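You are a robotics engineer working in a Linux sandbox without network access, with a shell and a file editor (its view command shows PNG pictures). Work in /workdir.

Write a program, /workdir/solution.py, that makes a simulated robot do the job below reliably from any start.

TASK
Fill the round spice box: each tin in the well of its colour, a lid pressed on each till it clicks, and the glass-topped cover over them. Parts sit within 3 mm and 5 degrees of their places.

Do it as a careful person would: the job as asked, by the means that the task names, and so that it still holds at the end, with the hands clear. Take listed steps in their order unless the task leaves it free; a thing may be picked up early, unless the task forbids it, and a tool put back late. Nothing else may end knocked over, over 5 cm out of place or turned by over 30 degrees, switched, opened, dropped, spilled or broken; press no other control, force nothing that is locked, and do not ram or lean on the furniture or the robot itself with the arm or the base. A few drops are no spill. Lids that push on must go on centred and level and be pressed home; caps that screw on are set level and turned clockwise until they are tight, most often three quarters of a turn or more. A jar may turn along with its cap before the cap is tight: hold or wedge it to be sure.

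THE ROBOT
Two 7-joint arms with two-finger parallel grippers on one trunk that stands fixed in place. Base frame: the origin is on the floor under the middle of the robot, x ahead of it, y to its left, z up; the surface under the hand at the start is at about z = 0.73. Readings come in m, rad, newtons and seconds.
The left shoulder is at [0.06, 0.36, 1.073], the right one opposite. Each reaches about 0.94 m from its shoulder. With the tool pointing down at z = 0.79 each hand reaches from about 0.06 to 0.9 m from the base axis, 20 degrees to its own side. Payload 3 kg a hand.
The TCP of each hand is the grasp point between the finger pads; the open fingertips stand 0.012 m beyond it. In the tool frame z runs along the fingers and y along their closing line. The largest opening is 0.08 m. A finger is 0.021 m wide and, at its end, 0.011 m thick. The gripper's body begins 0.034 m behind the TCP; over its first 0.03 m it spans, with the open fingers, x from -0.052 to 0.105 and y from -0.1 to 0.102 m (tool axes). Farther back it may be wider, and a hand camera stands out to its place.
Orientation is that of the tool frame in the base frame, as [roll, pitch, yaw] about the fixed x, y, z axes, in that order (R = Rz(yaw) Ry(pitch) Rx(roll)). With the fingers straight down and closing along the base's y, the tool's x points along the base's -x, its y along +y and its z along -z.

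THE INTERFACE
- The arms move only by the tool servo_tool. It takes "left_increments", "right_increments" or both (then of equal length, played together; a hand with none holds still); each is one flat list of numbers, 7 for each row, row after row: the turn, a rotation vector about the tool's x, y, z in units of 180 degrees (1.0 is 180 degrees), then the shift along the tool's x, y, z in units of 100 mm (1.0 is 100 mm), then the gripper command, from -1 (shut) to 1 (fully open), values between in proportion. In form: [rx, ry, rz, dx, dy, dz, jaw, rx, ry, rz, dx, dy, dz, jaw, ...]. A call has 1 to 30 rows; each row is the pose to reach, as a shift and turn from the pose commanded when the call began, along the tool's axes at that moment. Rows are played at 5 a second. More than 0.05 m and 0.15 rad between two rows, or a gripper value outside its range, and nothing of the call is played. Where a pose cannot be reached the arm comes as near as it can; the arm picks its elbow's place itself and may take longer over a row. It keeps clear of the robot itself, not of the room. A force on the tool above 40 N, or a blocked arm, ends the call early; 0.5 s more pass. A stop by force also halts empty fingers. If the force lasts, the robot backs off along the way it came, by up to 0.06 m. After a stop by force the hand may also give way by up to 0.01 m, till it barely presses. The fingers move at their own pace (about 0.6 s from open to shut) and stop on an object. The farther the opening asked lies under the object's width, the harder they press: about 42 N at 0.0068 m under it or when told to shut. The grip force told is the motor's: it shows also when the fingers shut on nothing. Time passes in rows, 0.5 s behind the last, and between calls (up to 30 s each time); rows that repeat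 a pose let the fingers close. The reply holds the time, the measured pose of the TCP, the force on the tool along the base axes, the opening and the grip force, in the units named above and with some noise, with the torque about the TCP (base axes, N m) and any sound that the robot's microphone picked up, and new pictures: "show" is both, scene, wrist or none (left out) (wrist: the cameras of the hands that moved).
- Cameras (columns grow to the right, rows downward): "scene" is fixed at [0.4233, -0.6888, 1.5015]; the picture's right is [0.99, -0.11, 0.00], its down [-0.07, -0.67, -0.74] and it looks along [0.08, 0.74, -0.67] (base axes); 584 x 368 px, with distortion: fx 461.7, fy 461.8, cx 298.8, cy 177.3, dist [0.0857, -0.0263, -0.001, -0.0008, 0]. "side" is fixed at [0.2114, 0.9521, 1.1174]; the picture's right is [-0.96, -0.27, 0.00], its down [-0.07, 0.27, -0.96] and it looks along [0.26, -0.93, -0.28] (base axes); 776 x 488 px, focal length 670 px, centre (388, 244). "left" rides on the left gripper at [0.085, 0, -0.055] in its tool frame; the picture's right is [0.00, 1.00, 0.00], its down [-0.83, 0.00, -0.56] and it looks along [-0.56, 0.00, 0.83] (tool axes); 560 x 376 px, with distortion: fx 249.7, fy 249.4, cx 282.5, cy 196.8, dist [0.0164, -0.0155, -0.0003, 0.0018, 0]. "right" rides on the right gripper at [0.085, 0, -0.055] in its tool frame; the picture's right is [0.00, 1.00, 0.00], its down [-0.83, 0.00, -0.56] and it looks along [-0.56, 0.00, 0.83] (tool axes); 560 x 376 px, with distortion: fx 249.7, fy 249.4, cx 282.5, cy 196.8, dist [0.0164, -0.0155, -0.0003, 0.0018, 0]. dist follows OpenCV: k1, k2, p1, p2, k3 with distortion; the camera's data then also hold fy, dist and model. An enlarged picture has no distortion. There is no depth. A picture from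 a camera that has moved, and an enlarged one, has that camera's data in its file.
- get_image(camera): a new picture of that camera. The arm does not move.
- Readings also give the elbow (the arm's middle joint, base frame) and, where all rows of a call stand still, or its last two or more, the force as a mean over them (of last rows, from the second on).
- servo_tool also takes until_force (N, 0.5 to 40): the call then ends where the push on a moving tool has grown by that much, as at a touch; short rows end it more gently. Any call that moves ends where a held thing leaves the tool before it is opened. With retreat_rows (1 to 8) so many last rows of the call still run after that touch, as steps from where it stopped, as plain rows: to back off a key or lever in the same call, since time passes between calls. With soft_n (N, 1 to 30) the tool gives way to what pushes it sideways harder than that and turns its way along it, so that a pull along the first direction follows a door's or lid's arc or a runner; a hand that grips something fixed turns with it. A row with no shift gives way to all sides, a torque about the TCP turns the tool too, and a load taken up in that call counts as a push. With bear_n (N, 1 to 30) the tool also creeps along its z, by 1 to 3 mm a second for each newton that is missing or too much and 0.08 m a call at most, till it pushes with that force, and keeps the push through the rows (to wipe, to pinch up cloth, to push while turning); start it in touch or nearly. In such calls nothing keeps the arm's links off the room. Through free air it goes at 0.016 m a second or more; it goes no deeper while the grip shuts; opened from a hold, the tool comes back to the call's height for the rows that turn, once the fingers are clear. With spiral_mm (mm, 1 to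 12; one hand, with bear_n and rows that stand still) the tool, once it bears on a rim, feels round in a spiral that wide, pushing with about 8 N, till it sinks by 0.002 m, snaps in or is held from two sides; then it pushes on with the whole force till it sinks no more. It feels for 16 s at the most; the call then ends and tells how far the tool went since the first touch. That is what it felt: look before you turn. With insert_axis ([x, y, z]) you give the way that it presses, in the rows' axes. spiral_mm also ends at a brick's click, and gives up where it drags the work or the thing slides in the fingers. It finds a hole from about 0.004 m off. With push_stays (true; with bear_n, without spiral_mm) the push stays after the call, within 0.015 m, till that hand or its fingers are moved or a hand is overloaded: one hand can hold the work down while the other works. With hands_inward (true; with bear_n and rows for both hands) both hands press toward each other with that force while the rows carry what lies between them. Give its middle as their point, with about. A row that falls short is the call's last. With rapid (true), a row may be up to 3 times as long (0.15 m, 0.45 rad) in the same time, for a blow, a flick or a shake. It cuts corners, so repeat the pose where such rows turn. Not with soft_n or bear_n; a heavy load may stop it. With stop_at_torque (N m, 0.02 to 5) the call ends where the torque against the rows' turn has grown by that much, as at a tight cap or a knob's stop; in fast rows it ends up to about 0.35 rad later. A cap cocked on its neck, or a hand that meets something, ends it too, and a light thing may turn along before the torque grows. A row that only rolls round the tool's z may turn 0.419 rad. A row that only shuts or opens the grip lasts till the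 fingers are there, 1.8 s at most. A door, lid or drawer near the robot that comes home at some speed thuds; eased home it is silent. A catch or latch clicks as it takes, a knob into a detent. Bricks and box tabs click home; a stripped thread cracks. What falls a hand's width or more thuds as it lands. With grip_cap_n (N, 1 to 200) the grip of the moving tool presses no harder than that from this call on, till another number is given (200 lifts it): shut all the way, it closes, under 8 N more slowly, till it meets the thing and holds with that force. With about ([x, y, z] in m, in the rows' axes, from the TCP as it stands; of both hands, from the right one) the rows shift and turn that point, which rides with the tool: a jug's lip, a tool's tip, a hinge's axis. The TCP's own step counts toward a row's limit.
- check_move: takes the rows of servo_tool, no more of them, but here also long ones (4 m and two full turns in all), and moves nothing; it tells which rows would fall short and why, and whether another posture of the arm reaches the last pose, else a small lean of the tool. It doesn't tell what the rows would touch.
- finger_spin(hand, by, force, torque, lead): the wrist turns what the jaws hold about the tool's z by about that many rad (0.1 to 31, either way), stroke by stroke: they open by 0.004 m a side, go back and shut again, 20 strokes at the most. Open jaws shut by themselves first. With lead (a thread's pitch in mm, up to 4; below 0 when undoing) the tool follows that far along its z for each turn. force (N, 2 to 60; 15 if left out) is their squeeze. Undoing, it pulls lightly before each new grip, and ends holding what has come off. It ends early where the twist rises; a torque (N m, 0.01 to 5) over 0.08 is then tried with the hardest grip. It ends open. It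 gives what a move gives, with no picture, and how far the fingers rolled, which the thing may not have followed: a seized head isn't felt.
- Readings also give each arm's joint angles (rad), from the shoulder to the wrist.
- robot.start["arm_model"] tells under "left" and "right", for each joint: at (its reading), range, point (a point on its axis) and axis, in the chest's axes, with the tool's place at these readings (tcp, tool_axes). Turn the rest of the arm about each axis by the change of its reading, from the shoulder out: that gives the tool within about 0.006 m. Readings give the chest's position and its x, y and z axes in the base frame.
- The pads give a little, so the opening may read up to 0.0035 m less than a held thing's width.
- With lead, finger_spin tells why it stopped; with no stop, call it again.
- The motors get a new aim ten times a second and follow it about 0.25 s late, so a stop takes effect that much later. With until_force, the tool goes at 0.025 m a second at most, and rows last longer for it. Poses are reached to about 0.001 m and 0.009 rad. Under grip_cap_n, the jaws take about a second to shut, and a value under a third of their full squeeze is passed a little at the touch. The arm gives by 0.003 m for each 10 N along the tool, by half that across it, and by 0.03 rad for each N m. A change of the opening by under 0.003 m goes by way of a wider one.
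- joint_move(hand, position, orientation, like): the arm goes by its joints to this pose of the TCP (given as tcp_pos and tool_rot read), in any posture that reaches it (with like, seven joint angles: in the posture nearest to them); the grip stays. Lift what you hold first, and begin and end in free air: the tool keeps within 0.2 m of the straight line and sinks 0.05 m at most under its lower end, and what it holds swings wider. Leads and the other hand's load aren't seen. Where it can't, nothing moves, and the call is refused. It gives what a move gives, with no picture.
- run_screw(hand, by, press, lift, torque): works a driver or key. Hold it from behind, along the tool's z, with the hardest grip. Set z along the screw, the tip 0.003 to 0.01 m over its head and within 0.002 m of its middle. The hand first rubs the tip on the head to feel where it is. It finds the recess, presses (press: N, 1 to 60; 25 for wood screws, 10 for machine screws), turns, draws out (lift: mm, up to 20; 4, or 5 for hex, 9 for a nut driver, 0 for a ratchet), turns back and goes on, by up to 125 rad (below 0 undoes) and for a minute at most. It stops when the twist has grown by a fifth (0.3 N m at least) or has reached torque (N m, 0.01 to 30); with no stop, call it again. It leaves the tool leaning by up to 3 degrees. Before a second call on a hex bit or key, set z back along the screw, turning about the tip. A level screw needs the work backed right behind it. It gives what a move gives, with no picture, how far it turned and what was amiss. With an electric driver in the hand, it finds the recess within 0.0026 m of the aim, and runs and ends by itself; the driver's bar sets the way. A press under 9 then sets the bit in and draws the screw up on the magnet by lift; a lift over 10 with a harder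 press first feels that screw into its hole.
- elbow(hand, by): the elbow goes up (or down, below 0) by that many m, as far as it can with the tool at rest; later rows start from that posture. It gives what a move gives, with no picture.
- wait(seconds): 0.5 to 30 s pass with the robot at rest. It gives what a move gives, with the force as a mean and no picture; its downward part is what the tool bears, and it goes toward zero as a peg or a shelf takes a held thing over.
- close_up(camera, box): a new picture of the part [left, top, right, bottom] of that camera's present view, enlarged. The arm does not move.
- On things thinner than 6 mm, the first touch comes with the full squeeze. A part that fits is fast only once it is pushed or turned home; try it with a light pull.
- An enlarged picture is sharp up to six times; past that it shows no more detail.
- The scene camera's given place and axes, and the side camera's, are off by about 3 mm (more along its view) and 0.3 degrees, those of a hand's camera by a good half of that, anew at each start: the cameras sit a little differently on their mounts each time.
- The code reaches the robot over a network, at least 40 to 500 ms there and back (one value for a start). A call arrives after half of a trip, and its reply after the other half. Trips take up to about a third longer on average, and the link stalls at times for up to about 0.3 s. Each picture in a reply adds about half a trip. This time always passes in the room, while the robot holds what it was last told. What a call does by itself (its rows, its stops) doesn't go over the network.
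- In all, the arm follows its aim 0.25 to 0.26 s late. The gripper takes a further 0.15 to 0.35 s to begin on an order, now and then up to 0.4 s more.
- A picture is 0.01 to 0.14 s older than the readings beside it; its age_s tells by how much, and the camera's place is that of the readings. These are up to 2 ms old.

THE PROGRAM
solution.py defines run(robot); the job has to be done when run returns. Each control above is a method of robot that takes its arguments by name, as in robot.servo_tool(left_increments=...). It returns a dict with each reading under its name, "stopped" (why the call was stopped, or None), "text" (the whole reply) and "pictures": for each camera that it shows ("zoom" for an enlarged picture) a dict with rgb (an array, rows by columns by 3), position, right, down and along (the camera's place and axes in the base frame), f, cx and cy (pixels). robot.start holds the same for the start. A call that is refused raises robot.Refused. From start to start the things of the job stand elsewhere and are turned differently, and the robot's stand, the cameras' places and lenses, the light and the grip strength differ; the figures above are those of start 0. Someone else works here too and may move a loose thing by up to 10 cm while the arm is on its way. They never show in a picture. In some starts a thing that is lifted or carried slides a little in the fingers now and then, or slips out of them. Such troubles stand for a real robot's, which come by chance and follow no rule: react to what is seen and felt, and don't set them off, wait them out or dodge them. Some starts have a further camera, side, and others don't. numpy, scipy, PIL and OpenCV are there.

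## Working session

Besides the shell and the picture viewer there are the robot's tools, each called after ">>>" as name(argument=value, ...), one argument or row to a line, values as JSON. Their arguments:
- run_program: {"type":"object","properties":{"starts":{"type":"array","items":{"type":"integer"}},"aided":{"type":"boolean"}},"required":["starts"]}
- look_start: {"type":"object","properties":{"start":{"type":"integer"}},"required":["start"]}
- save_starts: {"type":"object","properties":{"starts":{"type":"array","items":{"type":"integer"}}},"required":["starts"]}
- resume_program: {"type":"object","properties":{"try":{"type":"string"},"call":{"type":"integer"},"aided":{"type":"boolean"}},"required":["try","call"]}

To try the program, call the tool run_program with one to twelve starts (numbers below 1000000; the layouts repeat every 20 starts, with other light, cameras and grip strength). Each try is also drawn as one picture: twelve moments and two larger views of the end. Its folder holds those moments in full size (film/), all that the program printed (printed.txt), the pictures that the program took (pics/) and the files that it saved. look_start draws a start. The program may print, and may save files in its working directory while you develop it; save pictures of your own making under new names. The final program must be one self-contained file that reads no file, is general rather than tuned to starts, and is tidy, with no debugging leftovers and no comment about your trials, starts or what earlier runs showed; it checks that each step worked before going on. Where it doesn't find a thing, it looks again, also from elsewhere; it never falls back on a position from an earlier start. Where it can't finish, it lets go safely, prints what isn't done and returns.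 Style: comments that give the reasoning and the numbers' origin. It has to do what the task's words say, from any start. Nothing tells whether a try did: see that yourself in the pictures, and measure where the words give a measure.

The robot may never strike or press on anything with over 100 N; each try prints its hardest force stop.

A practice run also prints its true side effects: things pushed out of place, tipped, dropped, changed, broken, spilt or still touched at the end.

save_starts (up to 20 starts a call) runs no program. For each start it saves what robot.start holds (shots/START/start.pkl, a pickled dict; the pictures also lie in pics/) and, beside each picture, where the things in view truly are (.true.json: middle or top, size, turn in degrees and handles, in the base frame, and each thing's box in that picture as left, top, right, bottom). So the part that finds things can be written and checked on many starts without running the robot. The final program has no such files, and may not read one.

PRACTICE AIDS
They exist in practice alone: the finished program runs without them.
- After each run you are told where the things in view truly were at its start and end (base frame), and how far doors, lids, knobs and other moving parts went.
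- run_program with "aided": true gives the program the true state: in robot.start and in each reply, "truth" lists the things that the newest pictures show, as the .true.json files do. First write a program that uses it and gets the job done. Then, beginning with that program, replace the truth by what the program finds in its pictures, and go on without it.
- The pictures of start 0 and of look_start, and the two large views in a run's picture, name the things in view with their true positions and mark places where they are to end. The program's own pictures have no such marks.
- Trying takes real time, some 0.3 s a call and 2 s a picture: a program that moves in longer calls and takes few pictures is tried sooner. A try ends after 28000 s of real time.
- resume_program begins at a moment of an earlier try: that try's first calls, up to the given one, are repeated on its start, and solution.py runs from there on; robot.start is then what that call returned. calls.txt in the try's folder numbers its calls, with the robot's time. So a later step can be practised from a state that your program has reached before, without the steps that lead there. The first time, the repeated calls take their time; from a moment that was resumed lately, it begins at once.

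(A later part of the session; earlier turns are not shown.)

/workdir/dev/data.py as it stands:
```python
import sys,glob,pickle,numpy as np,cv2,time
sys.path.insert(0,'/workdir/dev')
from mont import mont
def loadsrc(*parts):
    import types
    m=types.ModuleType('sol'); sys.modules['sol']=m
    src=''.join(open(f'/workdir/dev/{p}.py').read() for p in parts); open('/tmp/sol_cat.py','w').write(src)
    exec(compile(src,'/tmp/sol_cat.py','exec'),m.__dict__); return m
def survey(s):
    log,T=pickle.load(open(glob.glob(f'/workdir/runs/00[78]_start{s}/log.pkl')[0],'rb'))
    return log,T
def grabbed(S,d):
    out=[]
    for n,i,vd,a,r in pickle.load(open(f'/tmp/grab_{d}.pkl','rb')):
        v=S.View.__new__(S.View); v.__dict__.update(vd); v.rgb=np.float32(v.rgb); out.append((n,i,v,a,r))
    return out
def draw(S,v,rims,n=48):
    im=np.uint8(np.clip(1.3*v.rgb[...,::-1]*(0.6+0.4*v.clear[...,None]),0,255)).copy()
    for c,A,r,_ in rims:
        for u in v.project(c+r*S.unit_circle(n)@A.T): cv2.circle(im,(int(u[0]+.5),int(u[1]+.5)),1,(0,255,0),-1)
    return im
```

```bash
cd /workdir/dev && sed -n 1,330p p3_job.py
```

```text
# ------------------------------------------------------------------- the map

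@dataclass(eq=False)
class Part:
    """A part that isn't home yet."""
    kind: str
    top: np.ndarray             # the middle of its top; of the cover's glass
    shade: np.ndarray = None
    colour: str = None

    def foot(self):
        return self.top - HEIGHT[self.kind] * UP


@dataclass(eq=False)
class Well:
    colour: str
    tin: bool = False
    lid: bool = False


class Table:
    """What stands where."""

    def __init__(self):
        self.z = TABLE_Z
        self.block = None       # x, y, yaw
        self.card = None        # x, y, yaw of the middle of its foot
        self.surroundings = []  # points on the card, the wall and the neighbouring table
        self.wells = []
        self.parts = []
        self.covered = False

    def place(self, well, height):
        return at_height(well_places(self.block)[self.wells.index(well)], self.z + height)

    def on_card(self, points):
        return np.asarray(points) @ about_z(self.card[2]).T + at_height(self.card, self.z)

    def card_body(self):
        """The card with the stand behind it."""
        depth = CARD_H * np.tan(CARD_LEAN)
        return self.on_card([(x, side * CARD_WIDTH / 2, z) for side in (-1, 1)
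                             for x, z in ((0, 0), (depth, CARD_H), (depth, 0))])

    def map_surroundings(self, views):
        """The card, the wall at the table's far edge, and the basket beyond its right edge."""
        views = [view.without([self.card_body()]) for view in views]
        foot, beside = at_height(self.card, self.z), CARD_WIDTH / 2 + np.arange(0.03, 0.1, 0.004)
        far = table_edge(views, foot + [0.12, 0, 0], np.array([1, 0, 0]), np.append(beside, -beside))[0]
        right = table_edge(views, foot - [0, beside[0], 0], np.array([0, -1, 0]),
                           np.arange(-0.3, 0.15, 0.01))[1]
        note("edges", (far - foot[0]) * 1000, (right - foot[1]) * 1000)
        face = sheet((0, -CARD_WIDTH / 2, 0), (0, CARD_WIDTH / 2, CARD_H), 0.01)
        face[:, 0] = face[:, 2] * np.tan(CARD_LEAN)
        self.surroundings = [self.on_card(face), sheet((far, -0.6, self.z), (far, 0.6, self.z + 0.45), 0.012)]
        # The basket's rim, and the cloths in it: from and to how far beyond the edge, and how high.
        for inner, outer, height in ((0.045, 0.075, 0.033), (0.075, 0.2, 0.058)):
            self.surroundings.append(sheet((far - 0.6, right - outer, self.z + height),
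                                           (far, right - inner, self.z + height), 0.015))

    def cylinders(self, but=None):
        """Everything round, as (foot, radius, height)."""
        things = [(at_height(self.block, self.z), BLOCK_R, BLOCK_H)]
        for well in self.wells:
            if well.tin and well is not but:
                radius, height = (LID_R, LID_SEATED_H) if well.lid else (TIN_R, TIN_SEATED_H)
                things.append((self.place(well, BLOCK_H), radius, height - BLOCK_H))
        covers = [at_height(self.block, self.z + STEP_H)] if self.covered else []
        for part in self.parts:
            if part is not but and part.kind == "cover":
                covers.append(part.foot())
            elif part is not but:
                things.append((part.foot(), RADIUS[part.kind], HEIGHT[part.kind]))
        for foot in covers:
            things += [(foot, COVER_R, COVER_H), (foot + COVER_H * UP, KNOB_R, KNOB_H - COVER_H)]
        return things

    def bodies(self, z, but=None):
        """What may hide a rim at this level from a camera above."""
        return [self.card_body()] + [
            cylinder(at_height(foot, max(foot[2], z)), radius + 0.001, foot[2] + height - max(foot[2], z))
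            for foot, radius, height in self.cylinders(but) if foot[2] + height > z + 0.002]

    def obstacles(self, but=None):
        """Points on all that the hands must not touch."""
        points = list(self.surroundings)
        for foot, radius, height in self.cylinders(but):
            points.append(cylinder(foot, radius, height))
            points += [cylinder(foot + height * UP, r, 0) for r in np.arange(radius - 0.02, 0.02, -0.02)]
        return np.unique(np.vstack(points), axis=0)

    def ring_shades(self, views):
        return [ring_shade(views, at_height(place, self.z + BLOCK_H)) for place in well_places(self.block)]

    def map_block(self, plan, views):
        """Find the block again, and see which of its wells are still filled."""
        # The wells show by their rings when empty, else by the tins or lids in them.
        scores = [plan.joint_score(views, self.z + height, RIMS[kind]) for kind, height in
                  (("well", BLOCK_H), ("tin", TIN_SEATED_H), ("lid", LID_SEATED_H))]
        yaws = self.block[2] + np.radians(np.arange(-30, 30, 1))
        best, block = best_pattern(plan, np.max(scores, axis=0), yaws)
        if best < 0.5:
            return False
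        self.block = block
        # The pattern repeats every 60 degrees; the rings' colours tell which turn it is.
        outer, names = self.ring_shades(views)[1:], [well.colour for well in self.wells[1:]]
        misfits = [shade_costs(outer[k:] + outer[:k], names, 0).trace() for k in range(6)]
        self.block[2] += np.argmin(misfits) * np.pi / 3
        tins, lids = (plan.value(score, well_places(self.block)) for score in scores[1:])
        note("block", best, self.block * 1000, "turn", np.array(misfits), "tins", tins, "lids", lids)
        # A rim that is there scores 0.55 or more, one that isn't 0.45 at most; the
        # record is only overruled where the pictures leave no doubt.
        for well, tin, lid in zip(self.wells, tins, lids):
            well.lid = well.lid and lid > 0.5
            well.tin = well.tin and (well.lid or tin > 0.3)
        return True

    def map_parts(self, plan, views, held):
        """Find the parts that are neither home nor held. Returns the kinds that are missing."""
        due = {"cover": not self.covered, "tin": sum(not well.tin for well in self.wells),
               "lid": sum(not well.lid for well in self.wells)}
        self.parts, missing = [], []
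        for kind, least in (("cover", 0.55), ("lid", 0.6), ("tin", 0.45)):
            count, z = due[kind] - sum(load.kind == kind for load in held), self.z + HEIGHT[kind]
            peaks = plan.peaks(plan.joint_score(views, z, RIMS[kind]), least) if count else []
            note(kind, count, [round(float(v), 2) for v, _ in peaks[:count + 2]])
            for _, xy in peaks:
                free = all(apart(xy, foot) > radius + RADIUS[kind] - 0.006
                           for foot, radius, _ in self.cylinders())
                if count and free:
                    self.parts.append(Part(kind, at_height(xy, z)))
                    count -= 1
            missing += [kind] * count
        tins = [part for part in self.parts if part.kind == "tin"]
        for tin in tins:
            tin.shade = self.read_shade(tin, views)
        self.name_tins([load.colour for load in held])
        return missing + ["tin's colour"] * (sum(tin.shade is None for tin in tins) > 1)

    def name_tins(self, held):
        """Each loose tin gets one of the colours that are neither home nor in a hand."""
        tins = [part for part in self.parts if part.kind == "tin"]
        names = [well.colour for well in self.wells if not well.tin and well.colour not in held]
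        for tin, name in zip(tins, name_colours([tin.shade for tin in tins], names, 1)):
            tin.colour = name

    def read_shade(self, tin, views):
        foot = tin.foot()
        nearer = [[cylinder(f, r + 0.002, h + 0.001) for f, r, h in self.cylinders(tin)
                   if apart(f, view.at) - r < apart(foot, view.at)] for view in views]
        return wall_shade([view.without(b) for view, b in zip(views, nearer)], foot)

    def still_to_do(self):
        return ([f"the {well.colour} tin" for well in self.wells if not well.tin]
                + [f"the lid of the {well.colour} tin" for well in self.wells if not well.lid]
                + ["the tins and their lids"] * (not self.wells) + ["the cover"] * (not self.covered))


# ------------------------------------------------------------------- the job

LOOK_Z = 1.03           # survey height of the TCP: 3 cm above the card's top
PLAY = 0.012            # the jaws open this much wider than a part to go round it
RELEASE = 0.007         # and this much to let go of it between its neighbours
GRIP = {"tin": 0.039, "lid": 0.015, "cover": 0.070}     # the TCP above a part's foot
# From this height of the TCP the camera has the whole part in view, and the
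# fingertips pass over all that stands on the table.
HOVER = {"tin": 0.095, "lid": 0.095, "cover": 0.16}
CARRY = {"tin": 0.070, "lid": 0.094, "cover": 0.072}    # a part's foot over its place
# A chamfer leads a part in from 2 mm off. If it stays caught, these offsets are tried,
# first along the camera's line of sight, where the measures are weakest.
NUDGES = 0.0016 * np.array([(0, 0, 0), (0, 0, 0), (-1, 0, 0), (1, 0, 0), (0, 1, 0), (0, -1, 0)])


class Job:
    def __init__(self, robot):
        self.robot = robot
        self.arms = [Arm(robot, "left"), Arm(robot, "right")]
        self.table = Table()
        self.surveys = 0

    # .............................................................. travelling

    def route(self, arm, goal):
        """Stops that lead the hand to the goal clear of everything.

        The straight way is tried first, then ways that go higher or back from the card.
        """
        points, start, opening = self.table.obstacles(), arm.aim, max(arm.jaw, arm.width)
        enough = min(0.008, *(clearance(points, p, opening, arm.load) - 0.002 for p in (start, goal)))
        detours = sorted(itertools.product((0, 0.06, 0.12, 0.2), (0, 0.03, 0.07, 0.15, 0.25)), key=sum)
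        for back, up in detours:
            stops = [goal]
            if back or up:
                x, z = max(start[0], goal[0]) - back, min(start[2], goal[2]) + up
                bends = [np.array([min(p[0], x), p[1], max(p[2], z), *p[3:]]) for p in (start, goal)]
                stops = [p for p in bends if (p != start).any() and (p != goal).any()] + stops
            poses = (p for a, b in zip([start] + stops, stops) for p in between(a, b, 0.012, 0.12))
            if all(clearance(points, p, opening, arm.load) >= enough for p in poses):
                return stops
        raise Trouble(f"the {arm.name} hand has no clear way")

    def go(self, arm, goal):
        # Till the card is found, all moves stay above it.
        arm.move(*(self.route(arm, goal) if self.table.surroundings else [goal]))

    def rest(self, arm):
        self.go(arm, np.array([0.36, 0.52 * arm.side, LOOK_Z, 0, arm.load.lean if arm.load else 0]))

    def make_way(self, arm, goal):
        """Send the other hand to its rest if it is near this hand's goal."""
        other = self.arms[arm is self.arms[0]]
        if other.side * other.aim[1] < 0.5 and other.side * (other.aim[1] - goal[1]) < 0.45:
            self.rest(other)

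    def travel(self, arm, goal):
        self.make_way(arm, goal)
        self.go(arm, goal)

    def look_from(self, arm, pose, points=None):
        # A view from as near as the arm gets will do.
        with contextlib.suppress(OutOfReach):
            self.travel(arm, pose)
        return arm.look(points).without(arm.load_bodies())

    # ............................................................... surveying

    def look_down(self, arm, x, y, yaw=0.0):
        # Leaning 0.3 rad back, the camera looks nearly straight down.
        pose = np.array([x, y, LOOK_Z, yaw, -0.3])
        while arm.strain(pose) > 0.5 and pose[0] > 0.45:
            pose[0] -= 0.02
        return arm, self.look_from(arm, pose)

    def survey_shots(self):
        """Pictures of the whole table from two rows of places; other places each time."""
        x, y = self.table.block[:2] + 0.04 * np.sin(self.surveys * np.array([2.0, 1.1]))
        yaw = 0.35 * np.sin(self.surveys * 1.6)
        self.surveys += 1
        return [self.look_down(arm, x + dx, y + dy * arm.side, yaw) for arm in self.arms
                for dx, dy in ((0.17, 0.28), (0.12, 0.07), (-0.07, 0.0), (-0.05, 0.26))]

    def prepare(self):
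        """Find the block and the card, calibrate the cameras, and read the wells' colours."""
        table, shots = self.table, []
        for arm in self.arms:
            arm.move(raised(arm.aim, max(0, LOOK_Z - arm.aim[2])))
        plan = Plan((0.15, -0.55), (1.0, 0.55), 0.0015)
        for x, y in ((0.42, 0.25), (0.58, 0.2), (0.34, 0.32)):
            shots += [self.look_down(arm, x, y * arm.side) for arm in self.arms]
            rings = plan.joint_score([view for _, view in shots], table.z + BLOCK_H, RIMS["well"])
            score, table.block = best_pattern(plan, rings, np.radians(np.arange(0, 60, 2)))
            if score > 0.5:
                break
        else:
            raise Trouble("the block wasn't found")
        shots = self.survey_shots()
        views = [view for _, view in shots]
        score, table.card = find_card(plan, views, table.z, table.block[0] + BLOCK_R)
        if score < 0.5:
            raise Trouble("the card wasn't found")
        table.map_surroundings(views)
        rings = [view for arm in self.arms[::-1] for view in self.calibrate(arm)]
        table.wells = [Well(name) for name in name_colours(table.ring_shades(rings), list(COLOURS), 0)]
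        for arm, view in shots:
            view.set_mount(arm.mount)
        table.map_surroundings(views)
        return views

    def calibrate(self, arm):
        """Find how the camera sits on the hand, from three different views of the rings."""
        table, views, sightings = self.table, [], []
        middle = at_height(table.block, table.z + BLOCK_H)
        for yaw, lean, height in ((0, -0.45, 0.22), (-1.2, -0.1, 0.16), (1.2, -0.1, 0.16)):
            axes = attitude(yaw, lean)
            along = axes @ CAMERA_AXES[:, 2]
            camera = middle + along * height / along[2]
            pose = np.array([*(camera - axes @ CAMERA_AT), yaw, lean])
            views.append(self.look_from(arm, pose, middle + BLOCK_R * unit_circle(24)))
            sightings += ring_sightings(views[-1], table.block, middle[2])
        if len(sightings) < 12 or len({id(view) for view, _, _ in sightings}) < 3:
            raise Trouble("too few rings were seen to calibrate a camera")
        mount, z, block, miss = solve_mount(sightings, table.block, TABLE_Z)
        note("mount", arm.name, mount[:3] * 1000, z * 1000, miss * 1000)
        if miss > 0.0002:
            raise Trouble("the views of the rings don't agree")
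        arm.mount, arm.table_z, table.z, table.block = mount, z, z, block
        return views

    def survey(self, views=()):
        """Map the table; look from other places as long as something is missing."""
        table = self.table
        plan = Plan(table.card[:2] - (0.55, 0.48), table.card[:2] + (0.2, 0.48), 0.0015)
        for _ in range(3):
            views = [view.without([table.card_body()])
                     for view in views or [view for _, view in self.survey_shots()]]
            held = [arm.load for arm in self.arms if arm.load]
            missing = table.map_parts(plan, views, held) if table.map_block(plan, views) else ["block"]
            if not missing:
                return
            print("Not seen:", ", ".join(missing))
            views = ()
        if "block" in missing:
            raise Trouble("the block wasn't found")

    # ................................................................. picking

    def seat(self, kind, well):
        """Where the foot of a part of this kind is to end."""
        table = self.table
        return table.place(well, HOME[kind]) if well else at_height(table.block, table.z + HOME[kind])

    def well_for(self, part):
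        """A tin's own well; for a lid the middle one first, then from left to right."""
        table = self.table
        if part.kind == "tin":
            return next(well for well in table.wells if well.colour == part.colour)
        if part.kind == "lid":
            return min((well for well in table.wells if well.tin and not well.lid),
                       key=lambda well: (well is not table.wells[0], -table.place(well, 0)[1]))
        return None

    @staticmethod
    def grip_pose(part, yaw, lean):
        # A leaning fingertip reaches down with its corner, 0.0105 from its middle.
        rise = 0.0105 * abs(np.sin(lean)) - 0.012 * (1 - np.cos(lean))
        return np.array([*(part.foot() + (GRIP[part.kind] + rise) * UP), yaw, lean])
```

```bash
cd /workdir/dev && sed -n 331,700p p3_job.py; cat p9_dev.py
```

```text
    def choose_grip(self, part):
        """The hand and pose with which to take the part: clear of things, then plain and near."""
        kind, points = part.kind, self.table.obstacles(but=part)
        points = points[np.linalg.norm(points - part.top, axis=1) < 0.45]
        seat, options = self.seat(kind, self.well_for(part)), []
        for yaw, lean in itertools.product(np.radians(np.arange(-90, 91, 5)), np.arange(-4, 7) * 0.05):
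            pose = self.grip_pose(part, yaw, lean)
            lifted = raised(pose, CARRY[kind])
            over_seat = np.array([*seat[:2], lifted[2], 0, lean])
            gap = min(clearance(points, p, WIDTH[kind] + PLAY) for p in (pose, lifted))
            # A millimetre under 8 of gap costs as much as 0.1 rad of lean or 1 rad of yaw.
            cost = 150 * max(0, 0.008 - gap) + 0.15 * abs(yaw) + 1.5 * abs(lean)
            for arm in self.arms:
                strain = max(arm.strain(p) for p in (pose, lifted, over_seat))
                offside = max(0, (self.table.block[1] - part.top[1]) * arm.side)
                if strain < 1 and gap > -0.002:
                    options.append((cost + 3 * offside + 0.3 * strain, arm, pose))
        for _, arm, pose in sorted(options, key=lambda option: option[0])[:40]:
            self.make_way(arm, pose)
            if arm.can_reach([raised(pose, CARRY[kind]), pose]):
                note("grip", kind, part.colour, part.top[:2], arm.name, np.degrees(pose[3:]), clearance(points, pose, WIDTH[kind] + PLAY) * 1000, arm.strain(pose))
                return arm, pose
        raise Trouble(f"no grip on a {kind} is clear and in reach")

    def pick(self, part):
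        """Take the part and lift it. Returns the arm that holds it."""
        table, kind = self.table, part.kind
        arm, pose = self.choose_grip(part)
        table.z = arm.table_z
        part.top[2] = table.z + HEIGHT[kind]
        arm.jaw = WIDTH[kind] + PLAY
        self.travel(arm, np.array([*pose[:2], table.z + HOVER[kind], *pose[3:]]))
        view = arm.look(cylinder(part.foot(), RADIUS[kind] + 0.012, HEIGHT[kind]))
        top = measure(view.without(table.bodies(part.top[2], but=part)), kind, part.top, 0.01)
        if top is None:
            raise Trouble(f"a {kind} is no longer where it was seen")
        note("seen", (top - part.top)[:2] * 1000)
        shift, part.top = (top - part.top)[:2], top
        if kind == "tin":
            seen = table.read_shade(part, [view])
            part.shade = part.shade if seen is None else seen
            table.name_tins([])
            note("shade", part.colour, part.shade - shade(COLOURS[part.colour][1]))
        pose = self.grip_pose(part, *pose[3:])
        if arm.lower(pose[2] + 0.03, 4, shift) or arm.lower(pose[2], 4, 0.5 * (top - arm.at)[:2]):
            raise Trouble(f"the hand touched something beside a {kind}")
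        offset = (part.top - arm.at) @ arm.axes
        arm.set_jaws(0)
        note("gripped", offset * 1000, arm.width * 1000)
        # The pads give by about 1.5 mm.
        if abs(arm.width - WIDTH[kind] + 0.0015) > 0.003:
            raise Trouble(f"the fingers didn't close on a {kind}")
        # Closing, the fingers have centred the part between them.
        arm.load = Load(kind, offset * [1, 0, 1], -np.arcsin(arm.axes[2, 0]), part.colour, pose)
        table.parts.remove(part)
        arm.move(raised(arm.aim, CARRY[kind]))
        return arm

    # ................................................................. placing

    def setting_yaw(self, arm, well):
        """The yaw near the present one with which the open fingers fit best round the seat."""
        load, options = arm.load, []
        points, seat = self.table.obstacles(but=well), self.seat(load.kind, well)
        points = points[np.linalg.norm(points - seat, axis=1) < 0.45]
        for yaw in np.radians(np.arange(-90, 91, 5)):
            pose = load.pose_over(seat, yaw)
            if arm.strain(pose) < 1:
                gap = clearance(points, pose, WIDTH[load.kind] + RELEASE)
                options.append((200 * max(0, 0.006 - gap) + 0.1 * abs(yaw - arm.aim[3]) + 0.05 * abs(yaw), yaw))
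        if not options:
            raise Trouble(f"the {arm.name} hand can't reach the block")
        return min(options)[1]

    def measure_seat(self, arm, view, well):
        """Measure where the load's foot is to end: on the tin for a lid, else by the wells."""
        table, kind = self.table, arm.load.kind
        view = view.without(arm.load_bodies())
        if kind == "lid":
            rim = table.place(well, TIN_SEATED_H)
            seen = measure(view.without(table.bodies(rim[2], but=well)), "tin", rim, 0.008)
            if seen is None:
                raise Trouble(f"the {well.colour} tin is no longer where it was")
            note("tin at", (seen - rim)[:2] * 1000)
            return at_height(seen, table.z + HOME[kind])
        by, z = ("well", table.z + BLOCK_H) if kind == "tin" else ("lid", table.z + LID_SEATED_H)
        pose = measure_block(view.without(table.bodies(z)), by, table.block, z)
        if pose is None or apart(pose, table.block) > 0.02:
            raise Trouble("the block is no longer where it was")
        note("block", (pose - table.block) * 1000)
        table.block = pose
        return self.seat(kind, well)

    def put(self, arm):
        """Set the load into its place, press it home and let go."""
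        table, load, kind = self.table, arm.load, arm.load.kind
        table.z, well = arm.table_z, self.well_for(load)
        yaw, seat = self.setting_yaw(arm, well), self.seat(kind, well)
        around_seat = (cylinder(table.place(well, MOUTH[kind]), 0.036, 0) if kind == "lid" else
                       cylinder(at_height(table.block, table.z + BLOCK_H), BLOCK_R, 0))
        for nudge in NUDGES:
            self.travel(arm, load.pose_over(at_height(seat, table.z + CARRY[kind]), yaw))
            view = arm.look_at_load(around_seat)
            # A part that has tipped is better stood down and taken afresh than forced in.
            if abs(load.lean - load.origin[4]) > 0.06:
                raise Trouble(f"a {kind} has tipped in the fingers")
            seat = self.measure_seat(arm, view, well)
            if self.press_home(arm, seat + about_z(yaw) @ nudge, yaw):
                break
            arm.move(raised(arm.aim, table.z + CARRY[kind] - arm.load_foot()[2]))
        else:
            raise Trouble(f"a {kind} doesn't go home")
        arm.load = None
        arm.set_jaws(WIDTH[kind] + RELEASE)
        if kind == "cover":
            table.covered = True
        else:
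            setattr(well, kind, True)
        arm.move(raised(arm.aim, 0.05))

    def press_home(self, arm, seat, yaw):
        """Lower the load onto its seat. True if it went all the way, and a lid clicked."""
        load, kind = arm.load, arm.load.kind

        def over_seat(z):
            return load.pose_over(at_height(seat, z), yaw)

        arm.move(over_seat(arm.load_foot()[2]))
        # Friction keeps the arm a little off its aim, by the same amount as long as it goes
        # on downward. So the aim is corrected on the way, by the miss of the stage before.
        arm.clicked, miss = False, np.zeros(2)
        for z in (arm.load_foot()[2] - 0.012, self.table.z + MOUTH[kind] + 0.005):
            touched = arm.lower(over_seat(z)[2], 5, 0.7 * miss)
            miss = (seat - arm.load_foot())[:2] * (not touched)
            note("  miss", miss * 1000, touched or "")
            if touched:
                break
        # A lid clicks at about 3 N. Much more than 10 N would turn a caught part in the pads.
        for aside in (0.6 * miss, (0, 0)):
            stopped = arm.press(over_seat(seat[2] - 0.007)[2], 10, aside)
            note("  press", stopped, arm.clicked, (arm.load_foot() - seat) * 1000, arm.force)
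            if abs(arm.load_foot()[2] - seat[2]) > 0.0015:
                arm.look_at_load()
            if stopped and abs(arm.load_foot()[2] - seat[2]) < 0.0015 and (arm.clicked or kind != "lid"):
                return True
        return False

    def put_back(self, arm):
        """Stand the load where it was taken, so that the hand is free to look round."""
        load = arm.load
        foot = at_height(load.origin, arm.table_z)
        self.travel(arm, load.pose_over(foot + CARRY[load.kind] * UP, load.origin[3]))
        arm.look_at_load()
        standing = load.pose_over(foot, load.origin[3])
        arm.move(raised(standing, CARRY[load.kind]))
        if arm.lower(standing[2] + 0.01, 4) or arm.press(standing[2] - 0.01, 4):
            # Any higher, it would be standing on some other part.
            if arm.load_foot()[2] < foot[2] + 0.008:
                arm.load = None
                arm.set_jaws(WIDTH[load.kind] + PLAY)
        arm.move(raised(arm.aim, CARRY[load.kind]))

    # ................................................................ the order

    def next_part(self):
        """Tins in the card's order, then lids from left to right, then the cover."""
        table = self.table
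        kind = ("tin" if not all(well.tin for well in table.wells) else
                "lid" if not all(well.lid for well in table.wells) else "cover")
        parts = [part for part in table.parts if part.kind == kind]
        if not parts:
            raise Trouble(f"no {kind} is in sight")
        return min(parts, key=lambda p: list(COLOURS).index(p.colour) if kind == "tin" else -p.top[1])

    def back_off(self):
        """Lift the hands out from between things, and stand down what they hold."""
        for arm in self.arms:
            if not arm.load and arm.jaw == 0:
                arm.set_jaws(min(0.08, arm.width + RELEASE))
            with contextlib.suppress(OutOfReach):
                if arm.aim[2] < self.table.z + 0.12:
                    arm.move(raised(arm.aim, self.table.z + 0.12 - arm.aim[2]))
            if arm.load:
                self.put_back(arm)
            if not arm.load:
                arm.jaw = 0.08

    def fill(self):
        """Map the table and do what is still to be done."""
        table = self.table
        self.back_off()
        self.survey(() if table.wells else self.prepare())
        while not table.covered:
            self.put(next((arm for arm in self.arms if arm.load), None) or self.pick(self.next_part()))

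    def work(self):
        """Go on after each trouble, till five in a row have brought the job no further."""
        setbacks, least_left = 0, np.inf
        while not self.table.covered and setbacks < 5:
            try:
                self.fill()
            except (Trouble, self.robot.Refused) as trouble:
                note("TROUBLE", trouble)
                left = len(self.table.still_to_do()) if self.table.wells else np.inf
                setbacks, least_left = 1 if left < least_left else setbacks + 1, min(left, least_left)
        for step in (self.back_off, *(lambda arm=arm: self.rest(arm) for arm in self.arms)):
            with contextlib.suppress(Trouble, self.robot.Refused):
                step()
        if not self.table.covered:
            print("Not done:", ", ".join(self.table.still_to_do()))


def run(robot):
    Job(robot).work()


# ---- dev hooks
import pickle as _pk, time as _time
_T, _N, _LINES, _LOUD = [0.0], [0], [], [False]
def note(*a):
    def f(x):
        if isinstance(x, np.ndarray): return '[' + ' '.join(f'{v:.3f}' if abs(x).max() < 1 and a[0] == 'grip' else f'{v:.2f}' for v in x) + ']'
        return f'{x:.2f}' if isinstance(x, (float, np.floating)) else str(x)
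    line = ' '.join([f'{_T[0]:.0f}', f'#{_N[0]}', *map(f, a)]); _LINES.append(line)
    if _LOUD[0]: print(line)
class _Rec:
    def __init__(s, robot):
        s.r, s.start, s.Refused, s.log = robot, robot.start, robot.Refused, []
        s.log.append(('start', {}, s.strip(robot.start)))
    def strip(s, r):
        r = dict(r)
        r['pictures'] = {k: dict(p, rgb=cv2.imencode('.png', p['rgb'])[1]) for k, p in (r.get('pictures') or {}).items()}
        return r
    def __getattr__(s, n):
        def call(**kw):
            r = getattr(s.r, n)(**kw); _T[0] = r.get('time', _T[0]) or _T[0]
            s.log.append((n, kw, s.strip(r))); _N[0] += 1
            for l in r['text'].split('\n'):
                if l.startswith('heard') and 'snap' not in l: note('HEARD', l)
            return r
        return call
_run = run
def run(robot):
    if type(robot).__name__ == 'Replay': return _run(robot)
    rec = _Rec(robot); t0 = _time.time()
    try: _run(rec)
    finally:
        open('notes.txt', 'w').write('\n'.join(_LINES) + '\n')
        _pk.dump(rec.log, open('log.pkl', 'wb'))
        print(f'troubles {sum("TROUBLE" in l for l in _LINES)} calls {len(rec.log)} pictures {sum(len(l[2]["pictures"]) for l in rec.log)} real {_time.time()-t0:.0f}s cpu {_time.process_time():.0f}s')
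```

```bash
cd /workdir; ls; ls tries 2>/dev/null | tail -30; cat dev/stats.py; echo ------; cat dev/t16.py; echo -----; cat dev/t17.py; echo ----; cat dev/t18.py; echo ----; cat dev/replay.py
```

```text
__pycache__
dev
pics
runs
shots
solution.py
start0
import re,glob,sys,numpy as np
def nums(l): return [float(x) for x in re.findall(r'-?\d+\.\d+',l)]
rows={}
for f in sorted(sum([glob.glob(f'/workdir/runs/{p}*/notes.txt') for p in sys.argv[1:]],[])):
    kind=None; per={}
    for l in open(f):
        w=l.split(); t=' '.join(w[2:])
        if t.startswith('grip '): kind=w[3]; hand='left' if 'left' in t else 'right'; first=dict(load=1,press=1,tin=1)
        if t.startswith('load') and first.pop('load',0): per.setdefault((kind,'load',hand),[]).append(nums(t)[:4])
        if t.startswith('tin at') and first.pop('tin',0): per.setdefault((kind,'tin at',hand),[]).append(nums(t))
        if t.startswith('press') and first.pop('press',0):
            n=nums(t); per.setdefault((kind,'caught' if n[2]>1.5 else 'home',hand),[]).append(n[:6])
    for k,v in per.items(): rows.setdefault(k,[]).extend(v)
    print(f[14:25],' '.join(f"{k[0]}/{k[1]}/{k[2][0]} {np.median(v,0).round(1)}" for k,v in per.items() if k[1]=='load' and k[0]!='cover'))
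np.set_printoptions(suppress=True)
for k,v in sorted(rows.items()): print(k,len(v),np.median(v,0).round(2),'sd',(1.48*np.median(abs(v-np.median(v,0)),0)).round(2))
------
from data import *
import time
S=loadsrc('p0_head','p1_vision','p2_motion','p3_job','p9_dev')
M=pickle.load(open('mounts.pkl','rb')); C=pickle.load(open('cards.pkl','rb'))
st=pickle.load(open('../shots/0/start.pkl','rb'))
class R:
    start=st
    def check_move(s,**k): return {'text':'every row is in reach'}
for s in map(int,sys.argv[1:]):
    log,T=survey(s); J=S.Job(R()); t=J.table; t.card=C[s]; V=[]
    for l in log:
        if l[0]=='calib': continue
        p=l[4]
        if p['rgb'].ndim!=3: p=dict(p,rgb=cv2.imdecode(p['rgb'],1))
        V.append(S.View(p,M[(s,l[1])][0],0.08))
    t.map_surroundings(V); t.block=M[(s,'left')][2]; t.wells=[S.Well(c) for c in S.COLOURS]; J.make_way=lambda *a:None
    for x in T:
        k='tin' if x['name'].endswith('tin') else 'lid' if 'lid' in x['name'] else 'cover' if 'cover' in x['name'] else None
        if k: t.parts.append(S.Part(k,np.array([*x['centre'][:2],0.73+S.HEIGHT[k]]),colour=x['name'].split()[0] if k=='tin' else None))
    out=[]; t0=time.time()
    while not t.covered:
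        p=J.next_part(); k=p.kind
        try:
            a,pose=J.choose_grip(p); g=S._LINES[-1].split(' ',3)[3]
            a.load=None; a.jaw=a.width=S.WIDTH[k]+S.PLAY; a.aim=np.array([*t.block[:2],0.84,0,0]); r1=J.route(a,np.array([*pose[:2],0.73+S.HOVER[k],*pose[3:]]))
            a.load=S.Load(k,(p.top-pose[:3])@S.attitude(*pose[3:]),pose[4],p.colour,pose); t.parts.remove(p); a.jaw=0; a.width=S.WIDTH[k]; a.aim=S.raised(pose,S.CARRY[k])
            w=J.well_for(p); yaw=J.setting_yaw(a,w); seat=J.seat(k,w); r2=J.route(a,a.load.pose_over(S.at_height(seat,0.73+S.CARRY[k]),yaw))
            gap=S.clearance(t.obstacles(but=w),a.load.pose_over(seat,yaw),S.WIDTH[k]+S.RELEASE)
            if abs(pose[3])>0.6 or abs(pose[4])>0 or len(r1)+len(r2)>3 or gap<0.004 or float(g.split()[-2])<7 or (a.side*(p.top[1]-t.block[1])<-0.1): out.append(f'   {g} stops {len(r1)},{len(r2)} set {np.degrees(yaw):.0f} {gap*1000:.0f}')
        except S.Trouble as e:
            out.append(f'   FAIL {k} {p.top} {e}'); w=J.well_for(p)
            if p in t.parts: t.parts.remove(p)
        if w: setattr(w,k,True)
        else: t.covered=True
    print(s%20,f'{time.time()-t0:.0f}s'); print('\n'.join(out))
-----
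from replay import *
from scipy.spatial.transform import Rotation as Rot
np.set_printoptions(suppress=True,precision=3,linewidth=200)
for d in sorted(glob.glob(f'/workdir/runs/{sys.argv[1]}_*')):
    L=pickle.load(open(d+'/log.pkl','rb'))
    for l in open(d+'/notes.txt'):
        if 'edges' in l: e=l.split()[3:]
        if 'touched' in l or 'fell short' in l or 'stopped in' in l:
            n=int(l.split()[1][1:]); c,k,r=L[n]; h='left' if 'left_increments' in k else 'right'
            R=Rot.from_euler('xyz',r[h+'_tool_rot']).as_matrix(); yaw=np.arctan2(-R[0,1],R[1,1])
            print(d[-2:],n,h[0],'p',np.array(r[h+'_tcp_pos'])-[0,0,0.73],'yaw %.0f lean %.0f'%(np.degrees(yaw),-np.degrees(np.arcsin(R[2,0]))),'F',r[h+'_contact_force'],'M',r[h+'_moment'],'q',np.round(r[h+'_joint angles'],1),e, r['text'].split('\n')[-1][:28] if 'short' not in l else r['text'].split('\n')[-1][50:])
----
from replay import *
np.set_printoptions(suppress=True,precision=2,linewidth=200)
for d in sorted(glob.glob(f'/workdir/runs/{sys.argv[1]}_*')):
    L=pickle.load(open(d+'/log.pkl','rb'))
    for h in('left','right'):
        Q=np.array([[n,*r[h+'_joint angles'],r[h+'_elbow'][2]] for n,(c,k,r) in enumerate(L) if h+'_increments' in k and c=='servo_tool'])
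        print(d[-2:],h,'max|q1| %.1f max|q3| %.1f max|q5| %.1f min elbow z %.2f'%(abs(Q[:,1]).max(),abs(Q[:,3]).max(),abs(Q[:,5]).max(),Q[:,8].min()),'first>1.6:',Q[abs(Q[:,1])>1.6][:1,0])
if len(sys.argv)>2:
    L=loadlog(sys.argv[2]); h=sys.argv[3]; last=np.zeros(3)
    for n,(c,k,r) in enumerate(L[:int(sys.argv[4])]):
        if h+'_increments' in k and c=='servo_tool' and np.linalg.norm(r[h+'_tcp_pos']-last)>0.1: last=np.array(r[h+'_tcp_pos']); print(n,last,np.round(r[h+'_joint angles'],1),np.array(r[h+'_elbow']))
----
from data import *
def loadlog(d):
    L=pickle.load(open(glob.glob(f'/workdir/runs/{d}*/log.pkl')[0],'rb'))
    return L
def full(r):
    r=dict(r); r['pictures']={k:dict(p,rgb=cv2.imdecode(p['rgb'],1)) for k,p in r['pictures'].items()}; return r
class End(Exception): pass
class Replay:
    replaying=True
    class Refused(Exception): pass
    def __init__(s,d,stop=10**9):
        s.L=loadlog(d); s.i=0; s.start=full(s.L[0][2]); s.stop=stop
    def __getattr__(s,n):
        def call(**kw):
            s.i+=1
            if s.i>=len(s.L) or s.i>s.stop: raise End('end')
            if s.L[s.i][0]!=n: raise End(f'diverged at {s.i}: {n} vs {s.L[s.i][0]}')
            return full(s.L[s.i][2])
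        return call
```

```bash
cd /workdir/dev; python3 stats.py 016; python3 t17.py 016; python3 t18.py 016; ls ../runs | tail -20
```

```text
016_start63 tin/load/l [ 0.9 -0.  -0.1 -0.1] tin/load/r [ 0.6 -0.   0.  -0.6] lid/load/l [ 1.4 -0.1 -0.7  0.2] lid/load/r [ 0.7 -0.1 -0.4  0.1]
016_start64 tin/load/l [-1.1 -0.2 -0.3 -0. ] tin/load/r [ 0.3 -0.3 -0.4 -0.4] lid/load/l [-0.6 -0.2 -0.8  0.1] lid/load/r [ 0.2 -0.4 -0.5  0. ]
016_start65 tin/load/l [ 0.   0.2 -0.3 -0.1]
016_start68 tin/load/l [ 0.8  0.  -0.5 -0.1] lid/load/l [ 0.9  0.  -0.8  0.1] lid/load/r [-0.3 -0.  -0.8  0.1]
016_start72 tin/load/l [ 0.8  0.2 -0.5 -0. ] lid/load/l [ 1.   0.2 -0.5 -0. ] lid/load/r [ 0.8 -0.1 -1.2  0.2]
016_start75 tin/load/l [-0.5 -0.  -0.4 -0.1] lid/load/l [ 0.6 -0.  -0.7  0.1] lid/load/r [ 1.1 -0.3 -1.1  0.2]
('cover', 'home', 'right') 4 [ 0.38  0.12  0.26 -0.35 -0.15 -2.85] sd [0.43 0.4  0.33 1.04 0.67 0.22]
('cover', 'load', 'right') 4 [ 0.51  0.03 -1.25 -0.03] sd [0.67 0.21 0.23 0.07]
('lid', 'home', 'left') 14 [ 0.39 -0.26  0.05 -0.3   0.3   1.1 ] sd [0.45 0.16 0.42 0.59 0.37 0.74]
('lid', 'home', 'right') 19 [ 0.29  0.11  0.12  0.1  -0.1   0.8 ] sd [0.36 0.7  0.41 0.74 0.59 0.44]
('lid', 'load', 'left') 14 [ 0.82 -0.02 -0.74  0.08] sd [0.77 0.08 0.31 0.1 ]
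('lid', 'load', 'right') 21 [ 0.58 -0.16 -0.78  0.09] sd [0.75 0.18 0.49 0.13]
('lid', 'tin at', 'left') 14 [0.04 0.36] sd [0.71 0.41]
('lid', 'tin at', 'right') 19 [-0.59 -0.04] sd [0.38 0.56]
('tin', 'home', 'left') 35 [ 0.12 -0.19  0.19  0.    0.1   0.7 ] sd [0.55 0.31 0.38 0.59 0.44 0.59]
('tin', 'home', 'right') 3 [-0.01  0.28 -0.21 -0.6  -0.4   0.2 ] sd [0.01 0.03 0.12 0.15 0.15 0.74]
('tin', 'load', 'left') 37 [ 0.24 -0.01 -0.33 -0.08] sd [0.95 0.12 0.3  0.19]
('tin', 'load', 'right') 3 [ 0.31 -0.06 -0.02 -0.39] sd [0.28 0.13 0.15 0.01]
63 228 r p [ 0.686 -0.286  0.037] yaw 50 lean -0 F [0.1, -0.5, -0.9] M [0.01, 0.0, -0.01] q [-0.   0.7  0.2  1.9 -0.2  0.6 -0.6] ['206.00', '-355.00'] stopped in row 4 (right hand
63 252 r p [ 0.684 -0.286  0.03 ] yaw 50 lean -0 F [0.3, 0.9, -0.1] M [0.01, 0.01, -0.03] q [-0.1  0.7  0.2  1.9 -0.3  0.6 -0.6] ['206.00', '-355.00'] stopped in row 6 (right hand
63 276 r p [ 0.685 -0.285  0.029] yaw 50 lean -0 F [-0.7, 0.2, 0.2] M [0.01, 0.0, -0.01] q [-0.1  0.8  0.3  1.9 -0.3  0.6 -0.5] ['206.00', '-355.00'] stopped in row 6 (right hand
63 300 r p [ 0.686 -0.286  0.023] yaw 50 lean 0 F [-0.8, 0.1, -0.7] M [0.02, 0.0, -0.01] q [-0.2  0.8  0.3  1.8 -0.4  0.6 -0.5] ['206.00', '-355.00'] stopped in row 7 (right hand
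63 324 r p [ 0.685 -0.286  0.02 ] yaw 50 lean -0 F [0.5, 0.5, 0.0] M [0.0, -0.01, 0.01] q [-0.2  0.8  0.4  1.8 -0.5  0.6 -0.5] ['206.00', '-355.00'] stopped in row 8 (right hand
68 250 r p [ 0.847 -0.358  0.04 ] yaw 55 lean -0 F [0.1, -0.3, -0.5] M [-0.03, -0.03, 0.01] q [-0.1  1.2  0.1  0.9 -0.1  1.1 -0.9] ['206.00', '-376.00'] stopped in row 3 (right hand
68 274 r p [ 0.847 -0.358  0.024] yaw 60 lean -0 F [0.5, 0.6, 0.2] M [-0.01, -0.03, -0.01] q [-0.1  1.3  0.2  0.8 -0.2  1.1 -1. ] ['206.00', '-376.00'] stopped in row 7 (right hand
68 298 r p [ 0.847 -0.358  0.019] yaw 60 lean 1 F [-0.5, -0.3, -0.1] M [0.01, -0.02, -0.01] q [-0.2  1.3  0.3  0.8 -0.3  1.  -0.9] ['206.00', '-376.00'] stopped in row 8 (right hand
72 88 l p [0.877 0.284 0.042] yaw -55 lean 15 F [0.5, 0.1, 0.0] M [-0.03, 0.01, 0.02] q [-0.1  1.3  0.3  0.8 -0.1  0.9 -0.9] ['201.00', '-324.00'] stopped in row 8 (left hand)
72 199 l p [0.781 0.285 0.017] yaw -0 lean 0 F [-0.4, 0.0, 0.4] M [-0.02, -0.02, -0.01] q [ 0.3  1.  -0.3  1.4  0.3  0.8 -0.1] ['201.00', '-324.00'] stopped in row 8 (left hand)
72 314 r p [ 0.848 -0.264  0.032] yaw 40 lean 12 F [-0.4, -0.4, 0.7] M [-0.01, -0.02, 0.02] q [ 0.1  1.2 -0.1  1.1  0.2  0.7 -0.7] ['201.00', '-324.00'] stopped in row 5 (right hand
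72 338 r p [ 0.848 -0.264  0.026] yaw 40 lean 11 F [0.1, 0.0, -0.2] M [0.01, 0.0, 0.0] q [ 0.1  1.2  0.1  1.1  0.1  0.7 -0.7] ['201.00', '-324.00'] stopped in row 7 (right hand
72 362 r p [ 0.849 -0.265  0.019] yaw 40 lean 12 F [0.5, -0.3, -0.4] M [0.03, -0.02, -0.01] q [ 0.   1.2  0.1  1.1 -0.   0.7 -0.6] ['201.00', '-324.00'] stopped in row 8 (right hand
75 211 l p [0.782 0.312 0.075] yaw -70 lean -0 F [0.4, 0.3, -0.4] M [-0.02, -0.01, 0.0] q [ 0.4  0.9 -0.4  1.4  0.4  0.9 -1.4] ['214.00', '-347.00'] stopped in row 6 (left hand)
75 233 l p [0.783 0.312 0.081] yaw -65 lean 0 F [0.0, -1.0, 0.8] M [-0.01, -0.03, 0.01] q [ 2.6 -1.2 -2.2  1.4 -1.   1.1 -0.6] ['214.00', '-347.00'] stopped in row 5 (left hand)
75 275 l p [0.782 0.311 0.048] yaw -70 lean 0 F [0.3, 0.4, 0.1] M [-0.01, -0.03, -0.01] q [ 2.4 -1.5 -1.9  1.3 -1.4  1.3 -0.6] ['214.00', '-347.00'] stopped in row 6 (left hand)
75 379 r p [0.413 0.101 0.108] yaw -25 lean -3 F [0.9, -0.5, -1.3] M [-0.01, -0.02, 0.03] q [ 2.9 -1.3 -1.8  2.  -1.4  1.3  2.1] ['214.00', '-347.00'] 0, 0.0, 1.0]]
75 413 r p [0.414 0.102 0.111] yaw -25 lean -3 F [0.0, 0.3, -0.3] M [-0.03, -0.01, 0.03] q [ 2.9 -1.3 -1.8  2.  -1.4  1.3  2.1] ['214.00', '-347.00'] 0, 0.0, 1.0]]
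75 488 r p [ 0.763 -0.258  0.064] yaw 55 lean -0 F [-0.1, -0.6, 0.2] M [0.0, 0.0, 0.01] q [ 2.5 -1.5 -1.8  1.4 -1.4  1.3 -0.3] ['214.00', '-347.00'] stopped in row 8 (right hand
63 left max|q1| 1.7 max|q3| 1.0 max|q5| 0.9 min elbow z 1.24 first>1.6: [307.]
63 right max|q1| 0.9 max|q3| 0.9 max|q5| 0.5 min elbow z 1.20 first>1.6: []
64 left max|q1| 1.2 max|q3| 0.7 max|q5| 0.5 min elbow z 1.23 first>1.6: []
64 right max|q1| 0.8 max|q3| 0.5 max|q5| 0.5 min elbow z 1.25 first>1.6: []
65 left max|q1| 2.9 max|q3| 2.1 max|q5| 1.0 min elbow z 1.16 first>1.6: [145.]
65 right max|q1| 0.8 max|q3| 0.7 max|q5| 0.5 min elbow z 1.23 first>1.6: []
68 left max|q1| 0.9 max|q3| 0.5 max|q5| 0.3 min elbow z 1.13 first>1.6: []
68 right max|q1| 0.7 max|q3| 0.6 max|q5| 0.5 min elbow z 1.07 first>1.6: []
72 left max|q1| 1.2 max|q3| 0.9 max|q5| 0.7 min elbow z 1.07 first>1.6: []
72 right max|q1| 1.2 max|q3| 0.7 max|q5| 0.5 min elbow z 1.11 first>1.6: []
75 left max|q1| 2.8 max|q3| 2.4 max|q5| 1.6 min elbow z 1.07 first>1.6: [231.]
75 right max|q1| 2.9 max|q3| 2.0 max|q5| 1.6 min elbow z 1.06 first>1.6: [226.]
010_start41
010_start42
010_start48
011_start43
011_start44
011_start45
011_start52
011_start55
011_start59
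012_start15
013_start15
014_start52
015_start52
016_start63
016_start64
016_start65
016_start68
016_start72
016_start75
017_start15
```

```bash
cd /workdir/runs; for d in 016_*; do echo $d; grep -E "TROUBLE|HEARD|Not" $d/notes.txt | head -12; done; sed -n 1,70p 016_*64/notes.txt
```

```text
016_start63
459 #228 TROUBLE the hand touched something beside a lid
518 #252 TROUBLE the hand touched something beside a lid
576 #276 TROUBLE the hand touched something beside a lid
635 #300 TROUBLE the hand touched something beside a lid
696 #324 TROUBLE the hand touched something beside a lid
016_start64
290 #109 TROUBLE the block is no longer where it was
016_start65
206 #91 TROUBLE a tin has tipped in the fingers
290 #120 TROUBLE a tin is no longer where it was seen
317 #139 TROUBLE the left hand has no clear way
372 #158 TROUBLE the left hand has no clear way
427 #177 TROUBLE the left hand has no clear way
016_start68
180 #74 TROUBLE the tin slipped out of the left hand
548 #250 TROUBLE the hand touched something beside a lid
614 #274 TROUBLE the hand touched something beside a lid
682 #298 TROUBLE the hand touched something beside a lid
016_start72
191 #88 TROUBLE the hand touched something beside a tin
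333 #159 TROUBLE the tin slipped out of the left hand
422 #199 TROUBLE the hand touched something beside a lid
652 #314 TROUBLE the hand touched something beside a lid
714 #338 TROUBLE the hand touched something beside a lid
775 #362 TROUBLE the hand touched something beside a lid
016_start75
241 #92 TROUBLE a tin is no longer where it was seen
540 #211 TROUBLE the hand touched something beside a tin
602 #233 TROUBLE the hand touched something beside a tin
724 #275 TROUBLE the hand touched something beside a tin
962 #379 TROUBLE the right arm fell short
1050 #413 TROUBLE the right arm fell short
1213 #488 TROUBLE the hand touched something beside a lid
47 #25 edges 194.00 -271.00
68 #31 mount right [-3.31 -0.62 -1.01] 730.41 0.03
91 #38 mount left [-0.78 1.90 -1.90] 730.26 0.03
91 #38 edges 199.00 -274.00
91 #38 block 0.85 [405.50 -28.00 496.85] turn [1.65 5.56 5.49 6.38 5.05 5.12] tins [0.16 0.07 0.06 0.14 0.20 0.10 0.10] lids [0.03 -0.06 -0.02 0.02 0.04 -0.02 -0.03]
91 #38 cover 1 [0.91]
91 #38 lid 7 [0.97, 0.96, 0.96, 0.95, 0.95, 0.94, 0.94]
91 #38 tin 7 [0.79, 0.78, 0.74, 0.74, 0.71, 0.67, 0.66]
91 #39 grip tin green [0.514 0.134] left [0.000 0.000] 29.35 0
124 #41 seen [-1.86 -1.77]
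124 #41 shade green [-0.15 -0.03 0.05]
132 #44 gripped [-0.24 0.01 -4.76] 44.20
137 #47 load [-1.44 -0.24 -0.24] -0.60 1.00
137 #47 block fits 0.83 0.72
137 #47 block [-1.75 -0.76 1.40]
144 #49   miss [0.17 -0.75] 
147 #50   miss [0.77 0.35] 
152 #51   press True False [0.20 -0.25 0.62] [0.30 -0.20 1.20]
156 #54 grip tin blue [0.652 0.254] left [0.000 0.000] 30.99 0
160 #56 seen [-0.63 -1.81]
160 #56 shade blue [0.00 0.10 -0.04]
168 #59 gripped [1.42 0.17 -4.57] 44.50
174 #62 load [-0.46 -0.34 -1.79] 0.13 1.00
174 #62 block fits 0.82 0.61
174 #62 block [-0.34 -0.61 -0.43]
180 #64   miss [0.27 0.34] 
182 #65   miss [0.67 1.14] 
188 #66   press True False [0.39 -0.44 0.48] [0.40 0.00 1.00]
196 #70 grip tin yellow [0.277 0.224] right [0.000 0.000] 34.44 0
202 #72 seen [-0.14 -1.17]
202 #72 shade yellow [-0.11 0.11 0.12]
210 #75 gripped [-0.17 -1.18 -5.31] 44.10
216 #78 load [0.31 -0.28 -0.45] -0.39 1.00
216 #78 block fits 0.84 0.50
216 #78 block [0.40 1.09 -1.81]
220 #80   miss [-0.20 0.07] 
222 #81   miss [0.70 -0.63] 
228 #82   press True False [0.00 0.73 0.29] [-0.50 -0.30 0.20]
236 #86 grip tin red [0.569 0.230] left [0.000 0.000] 31.64 0
240 #88 seen [-1.20 -1.84]
240 #88 shade red [-0.07 0.07 0.17]
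247 #91 gripped [-0.19 0.56 -5.26] 44.50
253 #94 load [-1.25 -0.27 -0.25] -0.31 0.98
253 #94 block fits 0.76 0.53
253 #94 block [-0.53 -0.19 2.22]
260 #96   miss [-0.41 -0.52] 
263 #97   miss [-1.01 0.78] 
268 #98   press True False [0.64 -0.86 0.84] [0.50 -0.10 1.10]
271 #101 grip tin black [0.448 0.234] left [0.000 0.000] 29.16 0
276 #103 seen [-0.44 -1.78]
276 #103 shade black [-0.01 0.00 0.13]
284 #106 gripped [-0.45 2.21 -4.87] 44.30
290 #109 load [-0.89 -0.23 -0.60] -0.00 1.00
290 #109 block fits 0.71 0.56
290 #109 TROUBLE the block is no longer where it was
299 #112 load [-0.47 -0.02 0.26] -0.19 1.00
341 #134 block 0.79 [404.00 -28.00 498.23] turn [2.31 4.80 4.86 5.88 5.06 5.07] tins [0.76 0.75 0.08 0.25 0.22 0.77 0.53] lids [0.28 0.38 -0.02 0.06 0.06 0.47 0.12]
341 #134 cover 1 [0.92]
341 #134 lid 7 [0.98, 0.97, 0.96, 0.96, 0.96, 0.96, 0.94]
341 #134 tin 3 [0.77, 0.72, 0.64, 0.45]
341 #135 grip tin black [0.448 0.234] left [0.000 0.000] 29.35 0
372 #137 seen [0.38 -0.34]
372 #137 shade black [-0.00 -0.05 -0.02]
380 #140 gripped [-0.18 0.17 -6.26] 44.70
388 #144 load [-1.11 -0.25 -0.32] -0.11 1.00
388 #144 block fits 0.90 0.41
388 #144 block [-0.39 0.12 1.28]
392 #146   miss [-0.35 0.70] 
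395 #147   miss [-0.55 0.00] 
400 #148   press True False [-0.35 -0.30 0.73] [-0.20 0.40 2.10]
```

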